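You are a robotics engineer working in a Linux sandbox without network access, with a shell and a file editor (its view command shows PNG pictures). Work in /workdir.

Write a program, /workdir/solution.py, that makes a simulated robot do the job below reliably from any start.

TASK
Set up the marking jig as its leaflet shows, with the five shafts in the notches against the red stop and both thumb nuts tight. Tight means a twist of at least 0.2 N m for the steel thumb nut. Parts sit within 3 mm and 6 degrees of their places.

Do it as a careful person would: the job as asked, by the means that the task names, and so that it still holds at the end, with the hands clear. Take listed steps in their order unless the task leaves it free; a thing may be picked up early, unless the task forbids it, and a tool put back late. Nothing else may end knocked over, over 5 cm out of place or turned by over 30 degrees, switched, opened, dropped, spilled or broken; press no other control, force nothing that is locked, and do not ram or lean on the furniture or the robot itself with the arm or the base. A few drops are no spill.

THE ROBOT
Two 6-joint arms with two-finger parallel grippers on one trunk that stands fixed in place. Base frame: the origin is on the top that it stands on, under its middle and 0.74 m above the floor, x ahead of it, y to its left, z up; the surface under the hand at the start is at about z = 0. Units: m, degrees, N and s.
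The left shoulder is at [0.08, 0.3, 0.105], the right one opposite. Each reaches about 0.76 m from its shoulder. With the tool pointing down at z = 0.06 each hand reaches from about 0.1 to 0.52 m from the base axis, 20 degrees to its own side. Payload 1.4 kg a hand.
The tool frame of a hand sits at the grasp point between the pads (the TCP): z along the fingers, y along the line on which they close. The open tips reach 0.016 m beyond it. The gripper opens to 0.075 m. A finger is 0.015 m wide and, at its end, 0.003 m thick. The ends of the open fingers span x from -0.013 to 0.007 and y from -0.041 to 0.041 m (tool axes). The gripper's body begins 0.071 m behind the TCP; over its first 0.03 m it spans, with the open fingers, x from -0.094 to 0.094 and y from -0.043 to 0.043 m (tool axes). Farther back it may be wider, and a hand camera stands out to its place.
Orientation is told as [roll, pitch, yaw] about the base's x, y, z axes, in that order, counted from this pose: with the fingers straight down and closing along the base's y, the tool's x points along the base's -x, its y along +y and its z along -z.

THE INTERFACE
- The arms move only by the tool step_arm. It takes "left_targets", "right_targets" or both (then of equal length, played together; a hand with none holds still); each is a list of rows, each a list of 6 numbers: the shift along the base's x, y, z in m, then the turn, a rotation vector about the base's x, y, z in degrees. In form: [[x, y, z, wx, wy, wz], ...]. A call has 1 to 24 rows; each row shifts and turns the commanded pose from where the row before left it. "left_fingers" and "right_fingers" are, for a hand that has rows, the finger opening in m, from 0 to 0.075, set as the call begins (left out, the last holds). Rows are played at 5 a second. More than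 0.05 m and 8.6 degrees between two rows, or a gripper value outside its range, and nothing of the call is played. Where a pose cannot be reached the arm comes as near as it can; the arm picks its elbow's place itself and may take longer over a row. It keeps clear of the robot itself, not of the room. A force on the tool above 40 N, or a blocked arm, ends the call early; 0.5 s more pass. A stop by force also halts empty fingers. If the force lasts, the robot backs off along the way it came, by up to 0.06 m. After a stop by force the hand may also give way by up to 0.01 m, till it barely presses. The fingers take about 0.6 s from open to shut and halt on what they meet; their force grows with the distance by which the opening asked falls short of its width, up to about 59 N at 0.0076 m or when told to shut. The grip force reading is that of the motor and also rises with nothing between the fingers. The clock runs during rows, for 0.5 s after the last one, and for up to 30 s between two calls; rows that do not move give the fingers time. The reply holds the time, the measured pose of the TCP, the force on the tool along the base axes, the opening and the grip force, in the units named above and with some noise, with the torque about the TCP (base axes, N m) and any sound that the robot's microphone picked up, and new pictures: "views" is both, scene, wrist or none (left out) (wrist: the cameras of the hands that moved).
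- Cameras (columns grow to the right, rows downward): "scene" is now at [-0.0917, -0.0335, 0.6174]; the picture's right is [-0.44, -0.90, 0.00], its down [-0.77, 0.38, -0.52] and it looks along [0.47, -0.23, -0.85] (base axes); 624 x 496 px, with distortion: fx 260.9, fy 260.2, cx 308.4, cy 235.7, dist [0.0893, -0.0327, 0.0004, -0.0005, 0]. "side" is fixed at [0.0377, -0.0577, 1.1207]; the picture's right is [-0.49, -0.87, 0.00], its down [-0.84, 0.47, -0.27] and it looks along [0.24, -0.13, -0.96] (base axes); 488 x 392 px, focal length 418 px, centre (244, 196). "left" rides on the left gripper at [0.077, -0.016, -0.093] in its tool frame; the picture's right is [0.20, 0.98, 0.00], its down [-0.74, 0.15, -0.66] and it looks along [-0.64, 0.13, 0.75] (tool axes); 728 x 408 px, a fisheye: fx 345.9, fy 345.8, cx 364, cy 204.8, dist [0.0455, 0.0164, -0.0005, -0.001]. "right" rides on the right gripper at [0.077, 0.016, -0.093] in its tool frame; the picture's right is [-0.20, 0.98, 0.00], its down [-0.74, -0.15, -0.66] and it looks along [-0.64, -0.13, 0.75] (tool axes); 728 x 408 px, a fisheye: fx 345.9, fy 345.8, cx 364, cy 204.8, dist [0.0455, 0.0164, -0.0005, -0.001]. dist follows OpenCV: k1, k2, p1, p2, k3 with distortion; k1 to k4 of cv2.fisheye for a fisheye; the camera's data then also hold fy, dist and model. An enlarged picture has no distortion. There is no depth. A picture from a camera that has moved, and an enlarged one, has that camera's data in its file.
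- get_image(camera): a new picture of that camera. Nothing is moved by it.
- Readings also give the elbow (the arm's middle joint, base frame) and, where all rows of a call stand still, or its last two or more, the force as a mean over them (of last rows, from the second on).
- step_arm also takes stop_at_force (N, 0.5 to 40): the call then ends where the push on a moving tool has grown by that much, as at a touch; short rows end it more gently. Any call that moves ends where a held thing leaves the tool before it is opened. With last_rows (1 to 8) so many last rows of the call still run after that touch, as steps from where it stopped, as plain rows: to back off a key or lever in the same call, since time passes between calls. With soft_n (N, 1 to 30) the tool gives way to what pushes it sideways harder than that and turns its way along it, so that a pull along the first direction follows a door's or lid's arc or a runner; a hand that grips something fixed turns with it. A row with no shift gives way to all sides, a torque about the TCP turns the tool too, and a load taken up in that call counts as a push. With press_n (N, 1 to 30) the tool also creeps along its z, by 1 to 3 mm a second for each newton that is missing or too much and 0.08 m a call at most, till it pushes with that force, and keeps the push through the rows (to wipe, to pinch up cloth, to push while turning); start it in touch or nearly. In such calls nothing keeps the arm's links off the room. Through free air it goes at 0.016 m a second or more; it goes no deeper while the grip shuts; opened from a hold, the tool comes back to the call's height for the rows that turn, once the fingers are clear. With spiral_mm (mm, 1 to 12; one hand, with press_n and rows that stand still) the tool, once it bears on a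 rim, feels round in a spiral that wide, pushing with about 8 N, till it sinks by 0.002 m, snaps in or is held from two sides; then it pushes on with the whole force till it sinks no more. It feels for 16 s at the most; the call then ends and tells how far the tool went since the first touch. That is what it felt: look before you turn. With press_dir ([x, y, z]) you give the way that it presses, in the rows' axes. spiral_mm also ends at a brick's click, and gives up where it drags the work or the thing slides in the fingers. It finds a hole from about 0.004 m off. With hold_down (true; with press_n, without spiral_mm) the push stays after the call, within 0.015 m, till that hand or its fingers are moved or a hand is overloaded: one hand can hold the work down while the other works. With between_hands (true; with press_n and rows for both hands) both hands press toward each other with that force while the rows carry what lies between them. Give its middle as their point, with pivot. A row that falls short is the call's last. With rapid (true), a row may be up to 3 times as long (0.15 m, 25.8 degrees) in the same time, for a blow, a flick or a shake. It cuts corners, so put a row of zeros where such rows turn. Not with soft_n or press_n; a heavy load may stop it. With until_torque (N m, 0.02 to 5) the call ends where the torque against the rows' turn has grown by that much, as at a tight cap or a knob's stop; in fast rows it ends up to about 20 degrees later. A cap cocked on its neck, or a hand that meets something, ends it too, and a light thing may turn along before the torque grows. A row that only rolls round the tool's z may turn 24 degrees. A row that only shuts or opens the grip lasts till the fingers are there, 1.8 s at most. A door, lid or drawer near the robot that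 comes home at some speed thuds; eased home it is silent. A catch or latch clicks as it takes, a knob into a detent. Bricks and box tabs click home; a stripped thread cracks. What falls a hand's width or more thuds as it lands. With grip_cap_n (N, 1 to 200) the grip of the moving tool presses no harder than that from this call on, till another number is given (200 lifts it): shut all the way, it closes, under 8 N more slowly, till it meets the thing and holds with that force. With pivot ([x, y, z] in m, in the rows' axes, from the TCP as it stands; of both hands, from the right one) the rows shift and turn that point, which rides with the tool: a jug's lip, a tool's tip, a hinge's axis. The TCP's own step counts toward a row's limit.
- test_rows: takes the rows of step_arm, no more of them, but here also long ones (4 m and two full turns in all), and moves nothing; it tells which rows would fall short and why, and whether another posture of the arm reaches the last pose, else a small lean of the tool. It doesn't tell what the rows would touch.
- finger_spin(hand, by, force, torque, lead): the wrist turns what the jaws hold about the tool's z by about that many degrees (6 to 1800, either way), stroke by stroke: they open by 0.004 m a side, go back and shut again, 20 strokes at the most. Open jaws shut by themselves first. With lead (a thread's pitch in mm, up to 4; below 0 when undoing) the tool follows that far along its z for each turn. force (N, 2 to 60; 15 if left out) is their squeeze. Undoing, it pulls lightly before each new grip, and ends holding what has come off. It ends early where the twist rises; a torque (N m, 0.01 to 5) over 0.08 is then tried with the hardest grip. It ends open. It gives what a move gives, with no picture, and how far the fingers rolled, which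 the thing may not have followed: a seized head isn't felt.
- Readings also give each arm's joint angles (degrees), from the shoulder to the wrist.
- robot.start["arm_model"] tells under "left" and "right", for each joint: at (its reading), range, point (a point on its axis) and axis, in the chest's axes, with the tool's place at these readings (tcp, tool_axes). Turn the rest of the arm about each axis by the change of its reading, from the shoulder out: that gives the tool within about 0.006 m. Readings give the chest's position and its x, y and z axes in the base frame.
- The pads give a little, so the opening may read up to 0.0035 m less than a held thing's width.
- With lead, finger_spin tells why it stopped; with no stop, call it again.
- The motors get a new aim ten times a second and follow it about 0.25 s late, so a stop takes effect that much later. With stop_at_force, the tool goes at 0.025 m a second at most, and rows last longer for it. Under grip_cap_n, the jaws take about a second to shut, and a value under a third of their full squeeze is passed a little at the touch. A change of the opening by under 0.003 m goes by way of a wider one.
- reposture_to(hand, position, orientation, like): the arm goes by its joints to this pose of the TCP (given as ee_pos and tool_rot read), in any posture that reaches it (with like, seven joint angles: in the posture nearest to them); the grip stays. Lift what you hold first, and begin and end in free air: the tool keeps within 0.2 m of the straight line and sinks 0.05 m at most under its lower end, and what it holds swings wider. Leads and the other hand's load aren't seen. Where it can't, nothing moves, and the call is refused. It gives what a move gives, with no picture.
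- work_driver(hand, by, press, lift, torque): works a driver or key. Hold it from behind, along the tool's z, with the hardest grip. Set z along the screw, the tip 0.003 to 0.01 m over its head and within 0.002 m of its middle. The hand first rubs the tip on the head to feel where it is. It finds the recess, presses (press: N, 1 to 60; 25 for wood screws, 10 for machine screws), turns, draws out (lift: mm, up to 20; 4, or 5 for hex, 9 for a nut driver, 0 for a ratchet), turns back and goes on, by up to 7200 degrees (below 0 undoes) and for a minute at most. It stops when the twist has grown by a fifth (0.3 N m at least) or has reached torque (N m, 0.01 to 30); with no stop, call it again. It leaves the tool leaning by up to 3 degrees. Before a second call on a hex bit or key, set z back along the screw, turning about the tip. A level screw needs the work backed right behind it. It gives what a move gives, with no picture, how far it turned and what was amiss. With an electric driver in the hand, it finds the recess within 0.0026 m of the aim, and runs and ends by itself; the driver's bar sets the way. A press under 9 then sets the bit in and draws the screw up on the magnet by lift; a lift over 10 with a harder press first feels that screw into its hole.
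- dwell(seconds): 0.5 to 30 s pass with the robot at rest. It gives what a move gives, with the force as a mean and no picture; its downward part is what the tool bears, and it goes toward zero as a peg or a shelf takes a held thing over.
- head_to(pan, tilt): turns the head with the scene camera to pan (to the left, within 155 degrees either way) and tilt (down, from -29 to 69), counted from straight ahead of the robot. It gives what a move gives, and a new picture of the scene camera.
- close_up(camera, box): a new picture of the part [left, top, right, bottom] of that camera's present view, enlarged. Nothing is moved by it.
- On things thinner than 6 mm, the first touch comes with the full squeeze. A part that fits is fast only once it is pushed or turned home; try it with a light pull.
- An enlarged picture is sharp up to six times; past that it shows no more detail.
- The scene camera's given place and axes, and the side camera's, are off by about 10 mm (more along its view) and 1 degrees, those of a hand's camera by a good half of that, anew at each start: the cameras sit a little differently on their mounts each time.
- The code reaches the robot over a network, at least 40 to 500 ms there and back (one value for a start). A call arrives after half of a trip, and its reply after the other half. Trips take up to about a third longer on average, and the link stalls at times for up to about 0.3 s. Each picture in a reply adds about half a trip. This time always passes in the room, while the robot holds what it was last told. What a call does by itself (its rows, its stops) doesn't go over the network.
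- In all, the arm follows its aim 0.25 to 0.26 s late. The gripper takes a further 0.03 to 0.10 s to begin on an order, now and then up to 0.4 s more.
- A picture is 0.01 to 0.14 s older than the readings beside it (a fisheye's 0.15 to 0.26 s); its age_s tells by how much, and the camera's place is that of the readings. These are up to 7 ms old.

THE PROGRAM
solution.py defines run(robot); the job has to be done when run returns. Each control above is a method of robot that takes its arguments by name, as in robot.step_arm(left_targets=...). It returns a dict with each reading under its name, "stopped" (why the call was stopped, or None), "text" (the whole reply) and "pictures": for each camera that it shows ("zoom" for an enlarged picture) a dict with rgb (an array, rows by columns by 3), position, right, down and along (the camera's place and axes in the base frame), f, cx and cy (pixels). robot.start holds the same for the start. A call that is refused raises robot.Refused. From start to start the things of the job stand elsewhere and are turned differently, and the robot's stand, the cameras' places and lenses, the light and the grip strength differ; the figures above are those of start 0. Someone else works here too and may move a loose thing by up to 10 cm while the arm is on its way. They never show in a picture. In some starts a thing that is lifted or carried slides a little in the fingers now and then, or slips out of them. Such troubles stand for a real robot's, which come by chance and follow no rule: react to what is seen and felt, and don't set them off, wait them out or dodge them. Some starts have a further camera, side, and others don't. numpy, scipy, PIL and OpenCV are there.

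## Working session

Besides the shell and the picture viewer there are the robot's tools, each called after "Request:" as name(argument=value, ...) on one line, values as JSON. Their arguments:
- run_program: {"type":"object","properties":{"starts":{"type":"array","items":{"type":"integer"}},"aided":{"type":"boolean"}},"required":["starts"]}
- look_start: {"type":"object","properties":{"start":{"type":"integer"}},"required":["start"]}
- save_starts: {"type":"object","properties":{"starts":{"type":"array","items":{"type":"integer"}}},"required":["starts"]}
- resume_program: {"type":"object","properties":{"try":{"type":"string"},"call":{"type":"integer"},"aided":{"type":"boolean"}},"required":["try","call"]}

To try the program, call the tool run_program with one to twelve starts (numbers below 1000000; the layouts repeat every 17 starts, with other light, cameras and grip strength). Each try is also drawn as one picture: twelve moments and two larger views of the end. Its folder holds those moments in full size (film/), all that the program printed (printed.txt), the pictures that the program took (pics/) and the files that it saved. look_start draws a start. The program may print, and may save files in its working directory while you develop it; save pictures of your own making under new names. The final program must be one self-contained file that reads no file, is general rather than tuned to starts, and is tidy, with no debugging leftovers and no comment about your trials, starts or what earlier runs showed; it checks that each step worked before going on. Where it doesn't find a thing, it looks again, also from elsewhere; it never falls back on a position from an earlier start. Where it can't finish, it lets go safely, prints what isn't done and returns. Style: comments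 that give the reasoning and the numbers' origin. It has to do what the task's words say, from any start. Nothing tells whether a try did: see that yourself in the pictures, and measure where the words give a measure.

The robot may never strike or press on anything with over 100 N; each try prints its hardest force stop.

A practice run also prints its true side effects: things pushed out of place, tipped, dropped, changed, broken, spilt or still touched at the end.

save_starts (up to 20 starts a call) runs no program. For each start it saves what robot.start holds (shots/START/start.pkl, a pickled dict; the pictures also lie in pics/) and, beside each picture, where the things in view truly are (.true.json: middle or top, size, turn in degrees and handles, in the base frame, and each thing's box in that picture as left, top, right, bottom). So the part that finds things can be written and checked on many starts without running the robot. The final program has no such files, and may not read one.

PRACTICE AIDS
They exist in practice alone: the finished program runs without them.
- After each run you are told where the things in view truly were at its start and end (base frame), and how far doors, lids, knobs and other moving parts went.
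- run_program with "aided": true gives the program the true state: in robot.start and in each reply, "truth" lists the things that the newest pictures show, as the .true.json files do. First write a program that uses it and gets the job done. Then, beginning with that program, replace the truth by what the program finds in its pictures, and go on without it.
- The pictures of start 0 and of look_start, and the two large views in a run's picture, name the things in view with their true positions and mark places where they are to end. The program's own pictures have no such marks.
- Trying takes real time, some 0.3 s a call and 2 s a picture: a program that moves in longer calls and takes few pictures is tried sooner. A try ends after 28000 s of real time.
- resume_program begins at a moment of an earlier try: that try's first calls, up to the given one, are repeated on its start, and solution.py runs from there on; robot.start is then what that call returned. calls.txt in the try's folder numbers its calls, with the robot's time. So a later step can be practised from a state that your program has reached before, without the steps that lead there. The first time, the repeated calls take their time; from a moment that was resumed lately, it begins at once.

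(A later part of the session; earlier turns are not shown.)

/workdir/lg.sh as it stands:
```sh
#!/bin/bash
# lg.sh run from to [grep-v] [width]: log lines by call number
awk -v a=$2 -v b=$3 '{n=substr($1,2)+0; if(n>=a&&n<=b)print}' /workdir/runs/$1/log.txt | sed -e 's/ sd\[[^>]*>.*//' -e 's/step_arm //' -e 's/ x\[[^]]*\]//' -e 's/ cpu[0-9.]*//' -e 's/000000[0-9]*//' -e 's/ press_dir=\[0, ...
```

```bash
cd /workdir && grep -m2 STOPPED runs/012_start0/log.txt | cut -c1-700; ./lg.sh 012_start0 276 290 'see \(pl\|bar\|sl\|ra\|bo\)\|orient'; echo; ./lg.sh 012_start12 280 331 'see \(sl\|ra\|bo\|bar\|sh\)\|cand' 170 | cut -c1-170 | grep -v "f=0.036\|f=0.0 "; ./lg.sh 012_start0 100 155 | grep "look.*bar@\|CONFIRM\|LEG"
```

```text
[278 481s]   . step_arm until_torque=0.3 r24[0.5 -9.3 0.8 9.4 -1.1 -154.5] ->[307.9 -364.6 79.5][-2.4 -1.7 40.5] F[1 0 1] M[-0.14 -0.08 -0.10] w24.3 STOPPED stopped in row 7 (right hand): the torque grew by the amount asked; the commanded pose is now the measured one stopped in row 7 (right hand): the torque grew by the amount asked; the commanded pose is now the measured one
[285 490s]   . step_arm until_torque=0.3 r24[-1.6 -9.2 1.9 9.7 -1.0 -154.3] ->[307.7 -363.9 80.4][-3.2 -0.7 72.0] F[1 1 2] M[-0.19 -0.24 -0.07] w24.4 STOPPED stopped in row 3 (right hand): the torque grew by the amount asked; the commanded pose is now the measured one stopped in row 3 (right hand): the torque grew by the amount asked; the commanded pose is now the measured one
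[276] see nut s0.80 n104 z0.6 off[0.0 -0.0 -0.6 0.0 -0.0 0.0]
[276] look tool[306.0 -372.5 79.6] nut@plate[-103.6 -5.2 66.2] z[0.035 -0.015 0.999] TRUE[-104.0 -5.1 67.0] tilt0
[277] . f=0.0 r3 ->[307.6 -362.5 81.3][-3.9 -0.6 75.6] F[1 -0 1] M[0.05 -0.09 -0.03] w24.4 
[278] . until_torque=0.3 r24[0.5 -9.3 0.8 9.4 -1.1 -154.5] ->[307.9 -364.6 79.5][-2.4 -1.7 40.5] F[1 0 1] M[-0.14 -0.08 -0.10] w24.3 STOPPED stopped in row 7 (right hand): the torque grew by
[279] . f=0.036 r3 ->[307.7 -364.4 79.4][-2.4 -1.7 40.5] F[2 -1 0] M[0.01 -0.01 -0.04] w36.1 
[280] .  r7[-1.8 1.7 1.9 -2.9 -0.1 36.2] ->[306.7 -362.4 81.3][-3.9 0.7 76.8] F[1 0 0] M[0.00 -0.01 -0.01] w36.1 
[281] see nut s0.81 n102 z0.2 off[0.0 0.0 -0.2 -0.0 -0.0 -0.0]
[281] look tool[305.8 -372.5 79.4] nut@plate[-103.6 -5.3 66.0] z[0.035 -0.015 0.999] TRUE[-104.0 -5.1 67.0] tilt0
[282] .  r2[0.8 -2.3 -0.9 1.5 0.7 -1.3] ->[307.3 -364.9 80.6][-3.3 -0.2 75.9] F[-0 1 0] M[-0.01 -0.03 0.01] w36.1 
[283] .  r2[0.8 2.7 -0.7 0.2 -0.2 0.2] ->[307.6 -363.7 80.5][-3.3 -0.4 76.0] F[0 -0 1] M[0.00 0.01 0.01] w36.1 
[284] . f=0.0 r3 ->[307.6 -363.6 80.4][-3.3 -0.5 76.0] F[0 0 -0] M[-0.07 -0.09 -0.02] w24.4 
[285] . until_torque=0.3 r24[-1.6 -9.2 1.9 9.7 -1.0 -154.3] ->[307.7 -363.9 80.4][-3.2 -0.7 72.0] F[1 1 2] M[-0.19 -0.24 -0.07] w24.4 STOPPED stopped in row 3 (right hand): the torque grew b
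[286] . f=0.036 r3 ->[307.7 -364.2 80.4][-3.2 -0.7 72.7] F[-1 1 0] M[-0.03 0.00 -0.06] w36.0 
[287] .  r2[0.2 1.8 0.3 -0.4 -0.0 4.1] ->[308.5 -363.5 79.7][-3.1 -0.3 76.7] F[1 0 0] M[0.03 0.02 -0.02] w36.0 
[288] see nut s0.80 n104 z0.4 off[-0.1 0.1 0.0 0.0 -0.0 0.0]
[288] look tool[307.7 -373.4 78.1] nut@plate[-103.5 -5.2 66.0] z[0.035 -0.014 0.999] TRUE[-104.0 -5.1 67.0] tilt0
[289] .  r3[-1.1 0.9 35.7 0.0 0.3 -0.1] ->[306.0 -361.3 113.6][-2.8 -0.2 76.9] F[-0 -0 -3] M[0.00 -0.09 0.07] w36.0 
[289] CONFIRM
[290] see nut s0.71 n92 z1.6 off[0.5 0.1 -2.3 -0.1 0.4 0.0]
[290] look tool[306.4 -372.2 111.9] nut@plate[-103.9 -5.5 66.3] z[0.003 -0.006 1.000] TRUE[-104.0 -5.1 67.0] tilt0
[290] SAVED leg
[290] LEG nut right cost0.9 last=True from[452 -20 24] tilt7 to[324 -166 69] tilt7 grip[0 -1 13]
[290] APPROACH

[281] .  r24[-0.0 2.7 -0.7 3.8 -2.6 154.5] ->[161.2 -8.2 84.0][0.2 -0.1 132.3] F[1 6 0] M[0.06 -0.08 -0.05] w36.2 
[282] .  r5[-1.3 0.7 -0.3 0.9 -0.4 25.7] ->[159.9 -6.9 84.0][-0.6 0.1 158.4] F[0 1 1] M[0.00 0.00 0.01] w36.2 
[283] orient share0 fit0.79 s0.71 n133 z0.5 off[0.1 0.4 -0.4 -0.1 0.1 0.1] pl,nu,ra,ba,sh,sl
[283] see plate s0.88 n249 z0.2 off[0.1 0.1 0.1 0.0 -0.0 -0.0]
[283] see nut s0.77 n100 z0.6 off[0.0 -0.0 -0.5 0.1 -0.0 0.0]
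[283] look tool[164.2 -15.3 81.7] nut@plate[-104.6 -4.3 66.8] z[-0.046 0.017 0.999] TRUE[-103.9 -4.8 68.0] tilt0
[284] .  r2[-1.2 0.5 -1.9 0.7 0.4 0.3] ->[158.8 -7.5 82.2][-1.3 -0.6 158.7] F[0 0 -1] M[-0.01 -0.03 -0.01] w36.2 
[286] . until_torque=0.3 r24[4.9 -3.7 1.7 -4.6 2.7 -154.9] ->[160.8 -10.9 83.2][-0.1 3.6 5.1] F[1 1 -1] M[0.51 0.12 0.07] w24.2 
[287] . until_torque=0.3 r5[-0.5 -0.4 0.0 -0.6 0.6 -25.7] ->[160.1 -10.8 83.1][-0.9 3.9 -20.6] F[0 -0 0] M[0.36 -0.02 0.06] w24.2 
[289] .  r24[-2.3 3.0 -0.4 3.9 -2.6 154.4] ->[160.4 -7.1 82.5][-0.6 -0.2 132.2] F[0 7 2] M[-0.10 -0.06 -0.07] w36.1 
[290] .  r5[-1.7 0.2 -0.4 0.9 -0.2 25.7] ->[158.9 -7.7 82.3][-1.5 -0.2 157.8] F[0 1 0] M[-0.02 -0.03 -0.01] w36.1 
[291] orient share0 fit0.78 s0.69 n125 z0.6 off[-0.1 0.3 -0.3 -0.1 -0.0 0.2] pl,nu,ba,ra,sh,sl
[291] see plate s0.89 n238 z0.3 off[-0.1 0.0 0.2 0.0 0.0 -0.0]
[291] see nut s0.80 n101 z0.6 off[0.0 -0.0 -0.5 -0.1 0.1 -0.0]
[291] look tool[163.4 -16.1 79.8] nut@plate[-104.6 -4.4 66.3] z[-0.045 0.018 0.999] TRUE[-103.9 -4.8 67.0] tilt0
[292] .  r2[-1.7 1.2 -1.2 -0.7 0.8 0.9] ->[156.8 -6.0 82.1][-1.2 -1.1 159.1] F[1 1 2] M[0.00 -0.01 0.04] w36.1 
[293] .  r2[2.1 -0.8 0.4 -0.2 -0.7 -0.7] ->[158.3 -6.7 82.2][-1.0 -0.6 158.6] F[-0 -1 -0] M[0.03 0.00 0.01] w36.1 
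[295] . until_torque=0.3 r24[3.5 -3.9 1.4 -4.3 3.1 -154.5] ->[160.1 -7.9 82.1][0.9 0.3 119.1] F[0 -1 0] M[0.08 -0.12 0.01] w24.1 STOPPED stopped in row 7 (right hand): th
[297] .  r8[-1.9 0.8 0.3 1.5 -1.5 40.4] ->[158.9 -7.6 81.5][-0.9 0.1 159.6] F[0 1 1] M[-0.12 -0.02 0.02] w36.1 
[298] orient share0 fit0.81 s0.71 n130 z0.6 off[-0.0 0.2 -0.1 -0.2 -0.1 0.0] pl,nu,ra,ba,sh,sl
[298] see plate s0.88 n250 z0.4 off[-0.1 0.2 -0.0 0.0 0.0 0.0]
[298] see nut s0.81 n101 z0.1 off[-0.0 -0.0 -0.1 -0.0 0.0 -0.0]
[298] look tool[163.6 -16.1 79.6] nut@plate[-104.6 -4.4 66.2] z[-0.045 0.018 0.999] TRUE[-103.9 -4.8 67.0] tilt0
[300] . until_torque=0.3 r24[2.5 -3.4 1.2 -4.7 2.9 -154.9] ->[160.5 -8.0 81.9][-0.8 0.4 157.0] F[-1 3 1] M[-0.24 -0.05 -0.09] w24.5 STOPPED stopped in row 3 (right hand):
[302] .  r2[-0.6 2.1 -0.3 0.4 -0.1 2.5] ->[160.8 -7.2 80.9][-0.9 0.3 159.4] F[1 1 0] M[-0.01 -0.02 -0.02] w35.8 
[303] orient share0 fit0.78 s0.69 n129 z0.8 off[0.7 -0.5 -0.2 -0.1 -0.1 -0.0] pl,nu,ra,ba,sh,sl
[303] see plate s0.88 n246 z2.1 off[0.6 -0.3 -0.1 0.0 0.0 -0.0]
[303] see nut s0.73 n102 z0.2 off[0.0 -0.0 -0.1 -0.0 -0.0 0.0]
[303] look tool[164.5 -15.3 78.9] nut@plate[-104.6 -4.4 66.1] z[-0.045 0.019 0.999] TRUE[-103.9 -4.8 67.0] tilt0
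[304] .  r3[0.9 -0.0 36.4 0.1 -0.0 -0.1] ->[161.5 -6.5 114.9][-0.9 0.3 159.5] F[0 0 -1] M[0.03 0.04 -0.01] w35.8 
[304] CONFIRM
[305] see nut s0.00 n0 z0.0 off
[305] look tool[275.5 295.3 478.2] nut@plate[-104.0 -5.0 68.5] z[-0.000 0.000 1.000] TRUE[-103.9 -4.8 67.0] tilt0
[305] TROUBLE the nut is not in its seat
[305] RECOVER
[305] SURVEY
[306] .  r24[148.9 -229.7 66.6 48.6 17.6 -116.5] ->[310.2 -235.7 184.5][-10.0 -28.6 37.7] F[0 -1 -0] M[-0.05 0.04 0.07] w35.8 
[307] .  r17[-64.0 -63.6 328.4 8.4 -79.1 -32.3] ->[248.3 -300.7 510.7][-179.4 -70.3 179.0] F[0 -1 -5] M[0.04 -0.08 0.09] w35.8 
[308] . head_to pan=0 tilt=60 
[318] THINGS plate[268 -12 -0] board[434 307 -1] rack[300 233 0] leaflet[523 70 2] bar[269 -17 51] stop[433 -223 13] rail[198 -184 12] rail[244 -308 11] shaft[205 456 6] 
[318] SAVED leg
[318] LEG nut left cost0.6 last=True from[164 -16 69] tilt0 to[164 -16 69] tilt0 grip[-0 0 13]
[318] APPROACH
[321] orient share0 fit0.83 s0.79 n285 z0.5 off[0.6 -0.1 -0.5 0.0 -0.1 0.0] ra,pl,ba,nu,sl
[321] see plate s0.84 n479 z0.8 off[-0.1 -0.1 -0.2 -0.1 -0.0 0.0]
[321] see nut s0.82 n86 z0.5 off[0.0 -0.2 -0.3 0.0 -0.1 0.0]
[321] look tool[159.5 -15.2 164.6] nut@plate[-104.1 -5.0 68.2] z[0.001 -0.002 1.000] TRUE[-103.9 -4.8 67.0] tilt0
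[322] .  l3[6.0 0.1 -61.9 4.2 1.3 0.8] ->[147.4 -36.8 105.9][1.0 -5.3 -76.1] F[-0 0 1] M[0.04 -0.02 0.07] w36.1 
[323] orient share0 fit0.83 s0.79 n277 z0.8 off[0.7 0.1 0.3 -0.0 -0.1 0.2] ra,pl,ba,nu,sl
[323] see plate s0.88 n483 z1.0 off[-0.2 -0.0 -0.1 -0.0 -0.0 0.1]
[323] see nut s0.79 n96 z1.0 off[-0.0 -0.1 -0.4 1.0 0.3 -0.0]
[323] look tool[165.2 -15.9 104.9] nut@plate[-104.1 -5.1 67.8] z[0.006 -0.020 1.000] TRUE[-103.9 -4.8 67.0] tilt0
[323] PICK
[324] .  l4[-3.1 -0.6 -24.0 0.7 0.2 -0.3] ->[145.7 -36.3 82.1][1.0 -4.7 -76.3] F[-1 0 0] M[0.05 0.04 0.01] w36.1 
[326] .  l4[0.4 0.2 29.0 -0.3 -0.1 0.0] ->[144.7 -36.0 82.2][0.8 -2.9 -76.1] F[-2 8 -18] M[-0.24 -0.10 0.00] w24.9 
[327] .  l4[-0.0 0.1 25.6 -1.7 -0.4 -0.1] ->[147.2 -38.4 91.7][0.7 -2.5 -76.1] F[-1 5 -23] M[-0.25 0.15 0.07] w24.7 
[328] .  l3[-2.6 3.9 14.0 -1.6 -0.4 0.2] ->[147.7 -39.0 95.0][0.7 -2.8 -76.0] F[1 -0 -24] M[-0.21 0.29 0.02] w24.7 
[329] see nut* s0.73 n93 z0.9 off[-0.1 0.1 -0.6 0.9 -0.2 -0.0]
[329] orient share0 fit0.62 s0.53 n247 z3.4 off[1.3 0.5 5.1 0.1 -0.1 -0.6] pl,ra,ba,sl,sl
[329] see plate s0.43 n460 z2.7 off[0.5 -1.8 1.4 0.0 -0.0 -0.1]
[329] look tool[165.8 -19.0 91.2] held[-1.1 0.7 13.1] z[-0.01 -0.01 -1.00] nut@plate[-101.6 -8.2 77.8] z[0.014 -0.062 0.998] TRUE[-102.0 -4.0 77.0] tilt3
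[329] START_NUT
[330] .  l17[2.1 1.9 40.1 -8.4 4.0 92.3] ->[158.7 -39.9 137.8][-1.5 -10.7 17.0] F[1 -1 -23] M[-0.36 0.01 -0.01] w24.7 
[331] see nut* s0.81 n103 z3.1 off[0.5 0.3 -5.7 -7.2 19.5 1.7]
[331] orient share0 fit0.30 s0.24 n156 z2.4 off[-0.6 -0.8 -1.1 -0.4 -0.5 -0.4] pl,ba,sh,sl
[331] orient share0.1 fit0.30 s0.24 n156 z1.5 off[-0.6 -0.8 -1.1 -0.4 -0.6 -0.4] pl,ba,sh,sl
[331] orient share1 fit0.30 s0.23 n154 z0.9 off[3.7 -3.2 3.5 -1.7 0.7 0.6] pl,ba,sh,sl
[331] TROUBLE the things under the hand are not as they were
[331] look tool[177.3 -20.1 133.0] held[-0.7 0.4 18.8] z[-0.37 -0.01 -0.93] nut@plate[-87.7 -6.0 114.4] z[0.221 -0.000 0.975] TRUE[-93.9 -5.6 113.0] tilt12
[331] RECOVER
[101] look tool[314.1 -267.8 88.4] held[-0.3 -0.7 13.1] z[0.01 -0.01 -1.00] bar@plate[2.4 -3.7 75.1] z[-0.007 -0.005 1.000] TRUE[2.3 -2.8 78.0] tilt2
[107] look tool[316.1 -270.5 62.2] held[-0.5 -0.7 13.2] z[0.02 -0.01 -1.00] bar@plate[0.4 -6.1 48.8] z[-0.022 -0.000 1.000] TRUE[0.4 -5.0 52.0] tilt1
[109] CONFIRM
[110] look tool[315.9 -270.4 92.5] bar@plate[-0.1 -5.3 50.9] z[-0.003 0.012 1.000] TRUE[-0.6 -5.1 51.0] tilt0
[110] LEG bar right cost0.1 last=True from[316 -270 51] tilt1 to[316 -270 53] tilt0 grip[1 -0 11]
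[112] look tool[315.0 -270.2 140.7] bar@plate[-1.4 -5.3 51.0] z[-0.012 0.028 1.000] TRUE[-0.6 -5.1 51.0] tilt0
[114] look tool[315.4 -271.1 92.7] bar@plate[-1.9 -5.5 50.8] z[-0.014 0.046 0.999] TRUE[-0.6 -5.1 51.0] tilt0
[121] look tool[315.7 -272.6 87.0] held[-0.1 -0.5 12.0] z[0.01 0.01 -1.00] bar@plate[-2.1 -5.9 74.4] z[-0.023 0.042 0.999] TRUE[0.4 -5.0 76.0] tilt0
[123] look tool[318.0 -269.9 124.4] held[-0.8 -0.6 12.4] z[0.01 0.00 -1.00] bar@plate[0.8 -7.4 111.6] z[-0.006 0.003 1.000] TRUE[2.6 -6.8 114.0] tilt2
[125] look tool[314.1 -270.6 89.1] held[-1.5 -0.7 12.7] z[0.01 -0.00 -1.00] bar@plate[0.6 -3.6 76.0] z[-0.002 -0.008 1.000] TRUE[1.3 -2.9 78.0] tilt3
[130] look tool[316.0 -271.3 62.4] held[-1.8 -0.7 12.7] z[0.03 -0.00 -1.00] bar@plate[0.5 -5.9 49.3] z[-0.022 0.005 1.000] TRUE[1.4 -4.9 52.0] tilt1
[132] CONFIRM
[133] look tool[314.1 -271.6 92.1] bar@plate[-0.1 -5.1 51.2] z[-0.007 0.012 1.000] TRUE[1.4 -4.9 51.0] tilt0
[133] LEG bar right cost0.1 last=True from[316 -270 52] tilt1 to[316 -270 54] tilt0 grip[1 0 11]
[135] look tool[317.4 -268.9 144.5] bar@plate[-0.9 -5.0 51.3] z[-0.015 0.017 1.000] TRUE[1.4 -4.9 51.0] tilt0
[137] look tool[314.6 -270.3 87.9] bar@plate[-1.3 -5.2 50.9] z[-0.015 0.038 0.999] TRUE[1.4 -4.9 51.0] tilt0
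[141] look tool[315.5 -269.9 81.5] held[1.1 -0.7 10.0] z[0.00 0.03 -1.00] bar@plate[-1.0 -5.4 71.1] z[-0.014 0.051 0.999] TRUE[1.4 -4.9 72.0] tilt0
[143] look tool[313.8 -268.5 121.9] held[0.7 -0.7 10.1] z[0.00 0.03 -1.00] bar@plate[0.9 -3.2 111.4] z[-0.012 0.015 1.000] TRUE[3.3 -2.7 113.0] tilt2
[145] look tool[314.0 -269.9 86.7] held[0.5 -0.7 10.2] z[0.00 0.03 -1.00] bar@plate[-0.0 -3.5 76.2] z[-0.001 -0.005 1.000] TRUE[1.3 -2.9 77.0] tilt4
[150] look tool[316.8 -270.1 61.9] held[-0.0 -0.7 10.2] z[0.02 0.03 -1.00] bar@plate[-0.4 -6.0 50.8] z[-0.014 -0.011 1.000] TRUE[1.4 -4.9 52.0] tilt3
[152] CONFIRM
[153] look tool[319.7 -269.2 89.7] bar@plate[-0.1 -5.0 51.4] z[-0.003 -0.001 1.000] TRUE[1.4 -4.9 51.0] tilt0
[153] LEG nut right cost0.6 last=True from[369 -108 10] tilt1 to[307 -373 69] tilt0 grip[-0 -0 13]
```

```bash
cd /workdir && ./lg.sh 012_start7 20 110 | grep "LEG\|TROUBLE\|look\|INSERT\|SET_DOWN\|THINGS\|\*" | cut -c1-170 | head -50; echo; ./lg.sh 012_start4 224 340 | grep "LEG\|TROUBLE\|look\|INSERT\|SET_DOWN\|see nut\|cand nut\|PICK\|f=0.0 " | cut -c1-170 | head -60
```

```text
[20] THINGS plate[249 -198 -0] board[395 20 -0] rack[261 15 1] leaflet[510 -235 0] leaflet[507 492 -0] bar[250 -305 6] stop[400 -543 14] rail[163 -489 11] rail[242 -437 1
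[20] LEG sleeve right cost0.2 last=True from[428 -235 15] tilt0 to[145 -197 31] tilt0 grip[-1 -0 15]
[23] look tool[412.2 -224.3 111.2] sleeve@plate[181.2 -25.8 16.0] z[-0.012 0.001 1.000] TRUE[181.3 -26.4 16.0] tilt0
[25] look tool[426.0 -233.7 54.7] sleeve@plate[181.4 -25.8 15.8] z[-0.009 -0.000 1.000] TRUE[181.3 -26.4 16.0] tilt0
[32] see sleeve* s0.88 n70 z2.1 off[-1.1 -0.6 -0.6 0.1 0.7 0.0]
[32] look tool[429.4 -236.1 53.2] held[0.2 -0.1 15.1] z[-0.01 -0.01 -1.00] sleeve@plate[182.3 -27.3 38.6] z[0.007 -0.003 1.000] TRUE[181.4 -28.4 40.0] tilt1
[32] INSERT
[34] see sleeve* s0.85 n71 z0.3 off[-0.1 0.0 -0.0 -0.0 0.2 -0.0]
[34] look tool[143.1 -192.8 139.6] held[0.2 -0.1 15.2] z[-0.01 -0.01 -1.00] sleeve@plate[-106.3 -1.4 124.5] z[0.007 0.016 1.000] TRUE[-107.2 -0.5 125.0] tilt1
[36] see sleeve* s0.87 n70 z0.3 off[-0.0 0.0 0.1 0.1 -0.2 0.0]
[36] look tool[145.3 -197.1 101.7] held[0.2 -0.1 15.0] z[-0.01 -0.01 -1.00] sleeve@plate[-103.6 -5.5 86.8] z[-0.010 0.003 1.000] TRUE[-103.9 -5.3 87.0] tilt1
[38] TROUBLE the sleeve has shifted too far in the fingers
[39] SET_DOWN
[41] see sleeve* s0.86 n70 z0.8 off[-0.2 0.1 0.3 0.0 0.2 0.0]
[41] look tool[322.8 -551.0 83.9] held[0.4 -0.1 14.8] z[-0.01 -0.00 -1.00] sleeve@plate[94.4 -348.0 68.8] z[-0.002 0.004 1.000] TRUE[92.5 -347.4 69.0] tilt1
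[48] look tool[323.9 -550.3 58.5] sleeve@plate[94.9 -347.5 15.1] z[0.008 0.003 1.000] TRUE[93.5 -347.3 16.0] tilt0
[61] THINGS plate[249 -198 -0] board[395 20 -0] rack[261 15 1] leaflet[511 -235 0] leaflet[505 493 -0] bar[251 -305 6] stop[401 -544 13] rail[163 -489 11] rail[242 -438 1
[61] LEG sleeve right cost0.2 last=True from[323 -551 15] tilt0 to[145 -197 31] tilt0 grip[-1 -0 15]
[64] look tool[324.5 -549.9 112.2] sleeve@plate[94.8 -347.4 15.0] z[0.002 0.009 1.000] TRUE[93.5 -347.3 16.0] tilt0
[66] look tool[321.6 -551.0 53.5] sleeve@plate[94.9 -347.5 15.0] z[0.006 0.004 1.000] TRUE[93.5 -347.3 16.0] tilt0
[71] see sleeve* s0.88 n80 z1.8 off[-0.6 0.7 -0.6 0.6 -0.1 -0.0]
[71] look tool[325.0 -553.1 51.6] held[2.4 -0.2 16.0] z[-0.01 -0.01 -1.00] sleeve@plate[95.2 -348.4 35.5] z[0.009 -0.005 1.000] TRUE[93.5 -347.3 37.0] tilt0
[71] INSERT
[73] see sleeve* s0.90 n82 z0.4 off[-0.2 0.0 0.2 0.0 -0.0 -0.0]
[73] look tool[148.0 -192.8 139.9] held[2.6 -0.1 15.8] z[-0.01 -0.01 -1.00] sleeve@plate[-103.3 -1.5 124.2] z[-0.007 -0.004 1.000] TRUE[-103.2 -1.2 125.0] tilt1
[75] see sleeve* s0.87 n82 z0.5 off[0.1 0.0 -0.0 0.1 -0.2 0.1]
[75] look tool[147.8 -196.4 101.4] held[2.6 -0.1 15.8] z[-0.01 -0.01 -1.00] sleeve@plate[-103.2 -5.1 85.7] z[-0.004 -0.000 1.000] TRUE[-103.9 -5.3 86.0] tilt0
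[77] TROUBLE the sleeve has shifted too far in the fingers
[78] SET_DOWN
[80] see sleeve* s0.89 n77 z2.4 off[-0.1 -0.5 -0.9 -0.0 -0.1 -0.1]
[80] look tool[132.7 31.9 79.9] held[3.1 -0.1 16.7] z[-0.01 -0.01 -1.00] sleeve@plate[-130.0 219.6 63.6] z[-0.006 0.010 1.000] TRUE[-128.6 219.6 63.0] tilt1
[87] look tool[131.7 34.9 62.6] sleeve@plate[-131.1 223.3 15.8] z[0.004 -0.005 1.000] TRUE[-129.9 223.5 16.0] tilt0
[100] THINGS plate[249 -198 -0] board[395 20 -0] rack[261 15 1] leaflet[511 -235 1] leaflet[505 493 -0] bar[251 -305 6] stop[402 -544 13] rail[163 -489 11] rail[243 -438 
[100] LEG sleeve right cost0.2 last=True from[131 32 16] tilt0 to[145 -197 31] tilt0 grip[-1 -0 15]
[103] look tool[130.9 32.1 109.8] sleeve@plate[-131.2 223.1 16.0] z[-0.001 -0.005 1.000] TRUE[-129.9 223.5 16.0] tilt0
[105] look tool[130.8 32.8 54.8] sleeve@plate[-131.0 223.4 15.8] z[0.001 -0.005 1.000] TRUE[-129.9 223.5 16.0] tilt0
[109] see sleeve* s0.83 n72 z1.5 off[-0.7 -0.5 -0.4 -0.5 -0.3 0.0]
[109] look tool[130.9 31.0 51.2] held[-1.8 -0.3 14.9] z[-0.00 0.01 -1.00] sleeve@plate[-131.0 223.4 36.5] z[-0.004 0.007 1.000] TRUE[-129.9 223.5 37.0] tilt0
[109] INSERT

[225] see nut s0.72 n104 z0.3 off[-0.0 -0.1 -0.1 -0.0 -0.1 0.0]
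[225] look tool[358.4 58.2 76.2] nut@plate[-104.1 -5.4 66.3] z[-0.021 -0.060 0.998] TRUE[-103.9 -4.6 67.0] tilt0
[227] see nut s0.69 n98 z0.9 off[0.3 0.2 -1.3 0.0 0.2 0.0]
[227] look tool[360.4 57.4 109.8] nut@plate[-104.2 -5.2 67.2] z[-0.003 0.001 1.000] TRUE[-103.9 -4.6 67.0] tilt0
[227] LEG nut left cost2.1 last=True from[389 251 12] tilt30 to[150 62 69] tilt30 grip[-4 0 12]
[229] see nut s0.69 n88 z1.5 off[0.8 0.2 -0.1 0.6 -0.7 -1.4]
[229] look tool[389.3 243.9 105.1] nut@plate[-130.5 -200.7 12.6] z[-0.009 0.868 0.497] TRUE[-131.1 -199.7 11.0] tilt58
[231] see nut s0.67 n114 z0.8 off[-0.1 -0.4 -0.2 -0.2 -0.3 -0.7]
[231] look tool[391.6 240.5 45.4] nut@plate[-130.4 -200.3 12.4] z[0.003 0.866 0.500] TRUE[-131.1 -199.7 11.0] tilt58
[231] PICK
[237] . f=0.0 l3 ->[392.0 233.4 17.1][0.4 28.0 -91.5] F[-2 0 0] M[0.02 0.00 -0.02] w24.3 
[239] see nut* s0.69 n96 z3.7 off[0.3 2.2 -1.3 -1.2 -0.1 -0.2]
[239] look tool[389.8 241.4 41.9] held[4.1 0.1 13.7] z[-0.48 -0.00 -0.88] nut@plate[-131.2 -201.2 32.7] z[0.007 0.853 0.522] TRUE[-132.1 -200.7 33.0] tilt58
[241] see nut* s0.81 n98 z1.0 off[0.5 -0.1 -0.3 -0.0 -0.4 0.0]
[241] look tool[148.4 62.7 131.9] held[3.8 0.1 14.2] z[-0.48 -0.00 -0.88] nut@plate[102.8 -6.1 117.9] z[-0.004 0.007 1.000] TRUE[104.3 -7.4 117.0] tilt1
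[243] see nut* s0.85 n98 z0.7 off[0.4 -0.0 -0.2 -0.0 -0.2 -0.0]
[243] see nut s0.71 n64 z1.3 off[-0.0 0.3 0.1 0.2 0.2 0.1]
[243] look tool[146.9 60.5 95.1] held[3.5 0.2 14.6] z[-0.47 -0.00 -0.88] nut@plate[103.6 -3.8 81.0] z[0.008 -0.006 1.000] TRUE[105.2 -4.3 81.0] tilt1
[250] see nut* s0.84 n99 z0.4 off[0.2 -0.0 -0.1 -0.1 -0.2 -0.0]
[250] see nut s0.66 n52 z0.9 off[0.0 0.2 -0.1 0.0 0.2 0.0]
[250] look tool[148.0 58.9 89.5] held[3.4 0.2 14.8] z[-0.47 -0.00 -0.88] nut@plate[102.8 -2.1 75.3] z[0.003 -0.009 1.000] TRUE[104.2 -3.4 75.0] tilt1
[253] see nut* s0.84 n83 z0.2 off[0.0 -0.0 -0.0 -0.0 0.1 -0.0]
[253] look tool[146.4 54.0 82.4] held[3.4 0.2 14.8] z[-0.47 -0.00 -0.88] nut@plate[112.2 4.5 67.8] z[-0.040 -0.054 0.998] TRUE[111.0 2.9 68.0] tilt4
[260] see nut s0.32 n78 z3.3 off[4.6 -1.0 -0.0 -0.3 0.2 0.0]
[260] look tool[151.3 40.6 157.5] nut@plate[112.2 4.5 67.8] z[-0.040 -0.054 0.998] TRUE[-103.9 -4.6 67.0] tilt0
[260] TROUBLE the nut is not where it was
[273] cand nut 0.83 s0.73 [39 -140 9] z[0.05 -0.02 -1.00]
[273] cand nut 0.59 s0.47 [155 -196 31] z[0.02 0.05 -1.00]
[273] cand nut 0.55 s0.42 [234 340 34] z[-0.01 -0.02 1.00]
[273] LEG nut right cost8.7 last=False from[39 -140 9] tilt37 to[230 -140 15] tilt38 grip[6 1 -9]
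[278] see nut s0.71 n124 z1.0 off[0.2 -0.2 -0.4 0.9 -0.7 -0.1]
[278] look tool[129.4 -28.7 162.2] nut@plate[210.7 199.1 8.7] z[-0.008 -0.005 -1.000] TRUE[212.2 197.5 10.0] tilt180
[280] see nut s0.75 n117 z0.8 off[-0.4 0.2 -0.3 0.4 0.7 0.0]
[280] look tool[122.3 -30.8 156.7] nut@plate[211.0 198.9 8.5] z[0.003 -0.012 -1.000] TRUE[212.2 197.5 10.0] tilt180
[280] PICK
[287] . f=0.0 r3 ->[106.5 -25.1 153.5][-10.9 21.0 136.2] F[-1 0 0] M[0.00 0.03 0.00] w0.0 
[287] TROUBLE the fingers are 0 mm apart on the nut
[288] TROUBLE the fingers are 0 mm apart on the nut
[303] cand nut 0.86 s0.79 [38 -139 9] z[0.01 0.01 -1.00]
[303] cand nut 0.61 s0.52 [235 315 24] z[0.88 -0.04 0.47]
[303] cand nut 0.60 s0.48 [153 -195 33] z[0.03 0.05 -1.00]
[303] LEG nut left cost8.7 last=False from[38 -139 9] tilt44 to[180 -90 15] tilt31 grip[-4 4 -8]
[306] see nut s0.63 n144 z1.1 off[-0.7 -1.0 -0.3 0.4 0.1 0.0]
[306] look tool[42.2 -134.9 100.4] nut@plate[211.4 199.7 8.8] z[-0.008 -0.017 -1.000] TRUE[212.2 197.5 10.0] tilt180
[308] see nut s0.68 n140 z1.2 off[-0.6 -0.5 0.4 -0.1 -0.2 0.0]
[308] look tool[41.1 -137.1 44.3] nut@plate[211.9 200.2 9.1] z[-0.014 -0.017 -1.000] TRUE[212.2 197.5 10.0] tilt180
[308] PICK
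[310] . f=0.0 l3 ->[38.1 -144.2 30.0][0.3 -47.5 -139.9] F[-0 -0 0] M[-0.02 0.00 0.01] w24.3 
[313] see nut* s0.74 n104 z0.9 off[0.3 -0.4 -0.5 -0.3 0.1 0.0]
[313] look tool[43.4 -136.9 42.6] held[1.5 0.2 9.7] z[0.70 0.01 0.71] nut@plate[209.4 200.2 34.0] z[-0.009 -0.006 -1.000] TRUE[209.2 197.4 34.0] tilt180
[313] SET_DOWN
[316] see nut* s0.72 n105 z0.3 off[-0.0 -0.0 0.0 -0.0 -0.1 0.1]
[316] look tool[188.1 -86.7 73.2] held[1.5 0.2 9.7] z[0.70 0.00 0.71] nut@plate[67.7 145.1 65.6] z[0.825 0.502 -0.260] TRUE[69.0 144.5 67.0] tilt106
[323] see nut s0.15 n81 z1.8 off[1.3 -2.3 -0.2 -0.2 0.3 -0.2]
[323] look tool[188.2 -86.7 53.6] nut@plate[70.0 145.6 12.9] z[0.852 0.524 -0.004] TRUE[59.2 138.2 11.0] tilt53
[323] TROUBLE the nut is not where it was
[336] cand nut 0.68 s0.59 [189 -88 10] z[-0.43 0.15 0.89]
[336] cand nut 0.61 s0.55 [236 320 23] z[-0.90 0.02 -0.44]
[336] cand nut 0.60 s0.48 [153 -195 33] z[0.04 0.05 -1.00]
[336] LEG nut left cost0.9 last=True from[189 -88 10] tilt18 to[150 61 69] tilt8 grip[-1 -0 13]
```

```bash
cd /workdir; ls; wc -l src/*.py; cat solution.py; cat lib.py devrun.py ed.py lg.sh
```

```text
__pycache__
all_src.py
dat.py
data
dev.py
devrun.py
e0.pkl
ea.pkl
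eb.pkl
ed.py
ex.pkl
f1.pkl
f2.pkl
fing.pkl
fing.py
fing2.py
kin.py
lg.sh
lib.py
montage.py
o1.txt
o2.txt
old
ortho1.py
parshapes.py
pics
rp.py
runs
s1.txt
s2.txt
shots
show.py
sol_main.py
solution.py
src
start0
t1.py
t10.py
t11.py
t12.py
t13.py
t14.py
t15.py
t16.py
t17.py
t18.py
t19.py
t2.py
t20.py
t21.py
t22.py
t23.py
t3.py
t4.py
t5.py
t6.py
t7.py
t8.py
t9.py
v
   93 src/a_geom.py
  149 src/b_shape.py
  103 src/c_shapes.py
  125 src/d_belief.py
  287 src/e_view.py
   54 src/f_arm.py
  222 src/g_rig.py
  334 src/h_bench.py
  210 src/i_plan.py
   80 src/j_move.py
  303 src/k_job.py
 1960 total
import sys; sys.path.insert(0,'/workdir')
from devrun import *
SEATS[:]=[s for s in SEATS if s.kind in ('sleeve','bar','nut')]
Job.ATTEMPTS=5
def run(robot):
    job=Job(Spy(robot))
    try:
        job.begin(); job.work()
        save(job,'end'); print('vacant',job.vacant())
    except Exception:
        log(traceback.format_exc()); print(traceback.format_exc()[-600:])
import glob
def source(upto='z'):
    return ''.join(open(f).read() for f in sorted(glob.glob('/workdir/src/*.py')) if f.split('/')[-1][0]<=upto)
_s=source()
try:
    if open('/workdir/all_src.py').read()!=_s: open('/workdir/all_src.py','w').write(_s)
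except OSError: pass
exec(compile(_s,'/workdir/all_src.py','exec'))
np.set_printoptions(suppress=True,linewidth=200,precision=2)
U=np.array([1e3]*3+[180/np.pi]*3)
def read_pose(r,h): return pose(r[h+'_ee_pos'],Rotation.from_euler('xyz',r[h+'_tool_rot'],degrees=True).as_matrix())@DOWN
def draw(view,bodies,others=(),scale=1,im=None):
    im=view.rgb[:,:,::-1].copy(); im=(255*(im/255.)**0.75).astype('u1')
    im=cv2.resize(im,None,fx=scale,fy=scale,interpolation=cv2.INTER_CUBIC)
    for b in bodies:
        _,px,n,_=view.samples(b.shape,b.T,[o for o in [*bodies,*others] if o is not b])
        if not len(px): continue
        o,w=view.match(px,n,2)
        for p,oo,ww in zip(px,o,w):
            q=(p+0.5)*scale-0.5
            cv2.circle(im,(int(round(q[0]*8)),int(round(q[1]*8))),6,(0,255,0) if abs(oo)<1.2 and ww>.4 else (0,0,255),-1,cv2.LINE_AA,3)
    return im
KIND={'jig plate':'plate','locating dowel':'dowel','brass sleeve':'sleeve','notched rail':'rail','red stop':'stop','clamp bar':'bar','steel shaft':'shaft','steel thumb nut':'nut','peg board':'board'}
def truth_body(t):
    k=KIND[t['name']]; c=np.array(t['centre'],float); R=turn(Z*t['yaw']*DEG)
    if k in('plate','board'): c[2]=0
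    else: c[2]=np.mean(t['foot_top_z']) if not t['tilt'] else c[2]
    if k=='shaft': R=R@turn(X*-90*DEG)
    if k=='nut' and t['tilt']==180: R=turn(X*np.pi)
    return Body(k,pose(c,R))
import sys,os,time,pickle,traceback
sys.path.insert(0,'/workdir')
import lib
from lib import *
LOG=open('log.txt','w',buffering=1)
G={'n':0,'pic':0,'clock':0,'job':None,'view':None,'truth':None,'drawn':[]}
def log(*a): print(f"[{G['n']} {G['clock']:.0f}s]",*a,file=LOG)
def fmt(v,p=1): return '['+' '.join(f'{x:.{p}f}' for x in np.ravel(v))+']'
class Spy:
    def __init__(s,robot): s._r=robot; s.start=robot.start; s.Refused=robot.Refused
    def __getattr__(s,name):
        f=getattr(s._r,name)
        def g(**k):
            r=f(**k); G['n']+=1; G['clock']=r.get('clock',G['clock']) or G['clock']
            if r.get('truth'): G['truth']=r['truth']
            if name!='close_up':
                hs=[h for h in('left','right') if h+'_targets' in k or k.get('hand')==h]
                t=name+' '+' '.join(f"{a}={b}" for a,b in k.items() if not a.endswith('targets'))
                for h in hs:
                    if h+'_targets' in k:
                        R=np.array(k[h+'_targets']); t+=f" {h[0]}{len(R)}{fmt(R.sum(0)*[1e3,1e3,1e3,1,1,1])}"
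                    t+=f" ->{fmt(np.array(r[h+'_ee_pos'])*1e3)}{fmt(r[h+'_tool_rot'])} F{fmt(r[h+'_ft_force'],0)} M{fmt(r[h+'_ft_torque'],2)} w{r[h+'_grip_width']*1e3:.1f}"
                if r.get('stopped'): t+=' STOPPED '+str(r['stopped'])
                extra=[l for l in r.get('text','').split('\n') if l.strip() and not l.startswith(('left','right','clock','chest','head pan'))]
                log('  .',t,' | '.join(extra)[:400])
            return r
        return g
def wrap(cls,name,before=None,after=None):
    f=getattr(cls,name)
    def g(self,*a,**k):
        if before: before(self,*a,**k)
        r=f(self,*a,**k)
        if after: after(r,self,*a,**k)
        return r
    setattr(cls,name,g)
_sight=Bench.sight
def sight(self,view,body,*a,**k):
    T=body.T; L=inverse(view.carrier.T)@T; d=np.sqrt(np.diag(self.belief.between(body,view.carrier)))*U
    seen=_sight(self,view,body,*a,**k); G['view']=view; G['drawn'].append((body,Body(body.kind,seen.T),view.carrier.T@L@inverse(T)))
    G['drawn'][-1][1].T=view.carrier.T@L@inverse(T)@seen.T
    if type(view) is View or seen.support<.6: log(f"    see {body.kind}{'*' if isinstance(body.parent,Hand) else ''} s{seen.support:.2f} n{seen.count} z{seen.surprise:.1f} off{fmt(twist_to(T,seen.T)*U)} sd{fmt(d)}>{fmt(np.sqrt(np.diag(seen.doubt))*U)}")
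    return seen
Bench.sight=sight
_look=Job.look
def look(self,hand,*a,**k):
    G['drawn']=[]; t0=time.process_time()
    try: return _look(self,hand,*a,**k)
    finally:
        v=G['view']
        if v is not None and type(v) is View:
            bodies={b:(b if b in self.bench.things else s) for b,s,_ in G['drawn']}
            im=draw(v,list(bodies.values()),self.bench.but(*bodies)); cv2.imwrite(f"k{G['n']:04d}.jpg",im,[1,88])
        G['view']=None
        t=f"  look cpu{time.process_time()-t0:.1f} tool{fmt(hand.T[:3,3]*1e3)}"
        if hand.held: t+=f" held{fmt(hand.held.local[:3,3]*1e3)} z{fmt(hand.held.local[:3,2],2)}"
        log(t+truth_text(self,hand.held or (a[0] if a else None)))
Job.look=look
def truth_text(job,part):
    if part is None or not job.bench.all('plate'): return ''
    job.plate=job.bench.plate
    rel=inverse(job.plate.T)@part.T; t=f" {part.kind}@plate{fmt(rel[:3,3]*1e3)} x{fmt(rel[:3,0],3)} z{fmt(rel[:3,2],3)}"
    tr=G['truth'] or []; P=[x for x in tr if x['name']=='jig plate']; C=[x for x in tr if KIND.get(x['name'])==part.kind]
    if P: G['plate']=P[0]
    if C and 'plate' in G:
        c=min(C,key=lambda x:np.linalg.norm(np.array(x['centre'])-part.at)); Tp=truth_body(G['plate']).T
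        if Tp[:3,0]@job.plate.T[:3,0]<0: Tp=Tp@turned(2,np.pi)
        t+=f" TRUE{fmt(apply(inverse(Tp),np.array(c['centre']))*1e3)} tilt{c['tilt']}"
    return t
def save(job,tag):
    r=job.rig.robot; job.rig.robot=None
    class P(pickle.Pickler):
        def persistent_id(s,o):
            if isinstance(o,Shape): return [k for k,v in SHAPES.items() if v is o][0]
    with open(f"state{G['n']}.pkl",'wb') as f: P(f).dump(job)
    job.rig.robot=r; log('SAVED',tag)
def load(path,robot):
    class Q(pickle.Unpickler):
        def persistent_load(s,k): return SHAPES[k]
    job=Q(open(path,'rb')).load(); job.rig.robot=robot; G['n']=int(path.split('state')[-1][:-4]); return job
def tiltof(T): return round(np.degrees(np.arccos(np.clip(-T[2,2],-1,1))))
def on_leg(job,leg,*a):
    save(job,'leg'); log(f"LEG {leg.part.kind} {leg.hand.name} cost{leg.cost:.1f} last={leg.topple is None} from{fmt(leg.part.at*1e3,0)} tilt{tiltof(leg.part.T@leg.grip)} to{fmt(leg.goal[:3,3]*1e3,0)} tilt{tiltof(leg.goal@leg.grip)} grip{fmt(leg.grip[:3,3]*1e3,0)} cpu{time.process_time():.0f}")
wrap(Job,'carry_out',on_leg)
for n in ('approach','pick','insert','lay','set_down','let_go','survey','recover','tighten','start_nut','confirm'):
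    if hasattr(Job,n): wrap(Job,n,(lambda n:lambda *a,**k:log(n.upper()))(n))
def on_chart(r,b,view):
    rgb=view.rgb; view.rgb=rgb.clip(0,255).astype('u1'); im=draw(view,b.things,b.but(*b.things)); view.rgb=rgb
    cv2.imwrite(f"s{G['n']:04d}.jpg",im,[1,85]); log('THINGS',' '.join(f"{t.kind}{fmt(t.at*1e3,0)}" for t in b.things))
wrap(Bench,'chart',None,on_chart)
wrap(Hand,'calibrate',None,lambda r,h:log('CAL',h.name,r,fmt(twist_to(h.nominal,h.mount)*U)))
def dbg(what,*a):
    if what=='orient': log(f"    orient share{a[0]} fit{a[1]:.2f} s{a[2].support:.2f} n{a[2].count} z{a[2].surprise:.1f} off{fmt(a[3]*U)} {','.join(t.kind[:2] for t in a[4])}")
    elif what=='found':
        if G.get('lastkind')!=a[0]: G['k']=0
        G['lastkind']=a[0]; G['k']+=1
        if G['k']<=KINDS[a[0]].count+1: log(f"    cand {a[0]} {a[1]:.2f} s{a[2].support:.2f} {fmt(a[2].T[:3,3]*1e3,0)} z{fmt(a[2].T[:3,2],2)}")
lib.DEBUG=dbg
_init=Trouble.__init__
def tinit(s,*a): log('TROUBLE',*a); Exception.__init__(s,*a)
Trouble.__init__=tinit
def sub(p,*pairs):
    p='/workdir/'+p; s=open(p).read()
    for a,b in zip(pairs[::2],pairs[1::2]):
        assert s.count(a)==1,(p,a,s.count(a)); s=s.replace(a,b)
    open(p,'w').write(s)
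def cut(p,a,b,new):
    p='/workdir/'+p; s=open(p).read(); assert s.count(a)==1,(a,s.count(a)); i=s.index(a); j=s.index(b,i) if b else len(s)
    open(p,'w').write(s[:i]+new+s[j:])
#!/bin/bash
# lg.sh run from to [grep-v] [width]: log lines by call number
awk -v a=$2 -v b=$3 '{n=substr($1,2)+0; if(n>=a&&n<=b)print}' /workdir/runs/$1/log.txt | sed -e 's/ sd\[[^>]*>.*//' -e 's/step_arm //' -e 's/ x\[[^]]*\]//' -e 's/ cpu[0-9.]*//' -e 's/000000[0-9]*//' -e 's/ press_dir=\[0, 0, -1\]//' -e 's/\[0.0 0.0 0.0 0.0 0.0 0.0\]//' -e 's/ [0-9]*s\] */] /' -e 's/; the commanded pose is now the measured one//' -e 's/\(left\|right\)_fingers/f/' -e 's/ | .*//' | grep -v "${4:-@@@}" | cut -c1-${5:-190}
```

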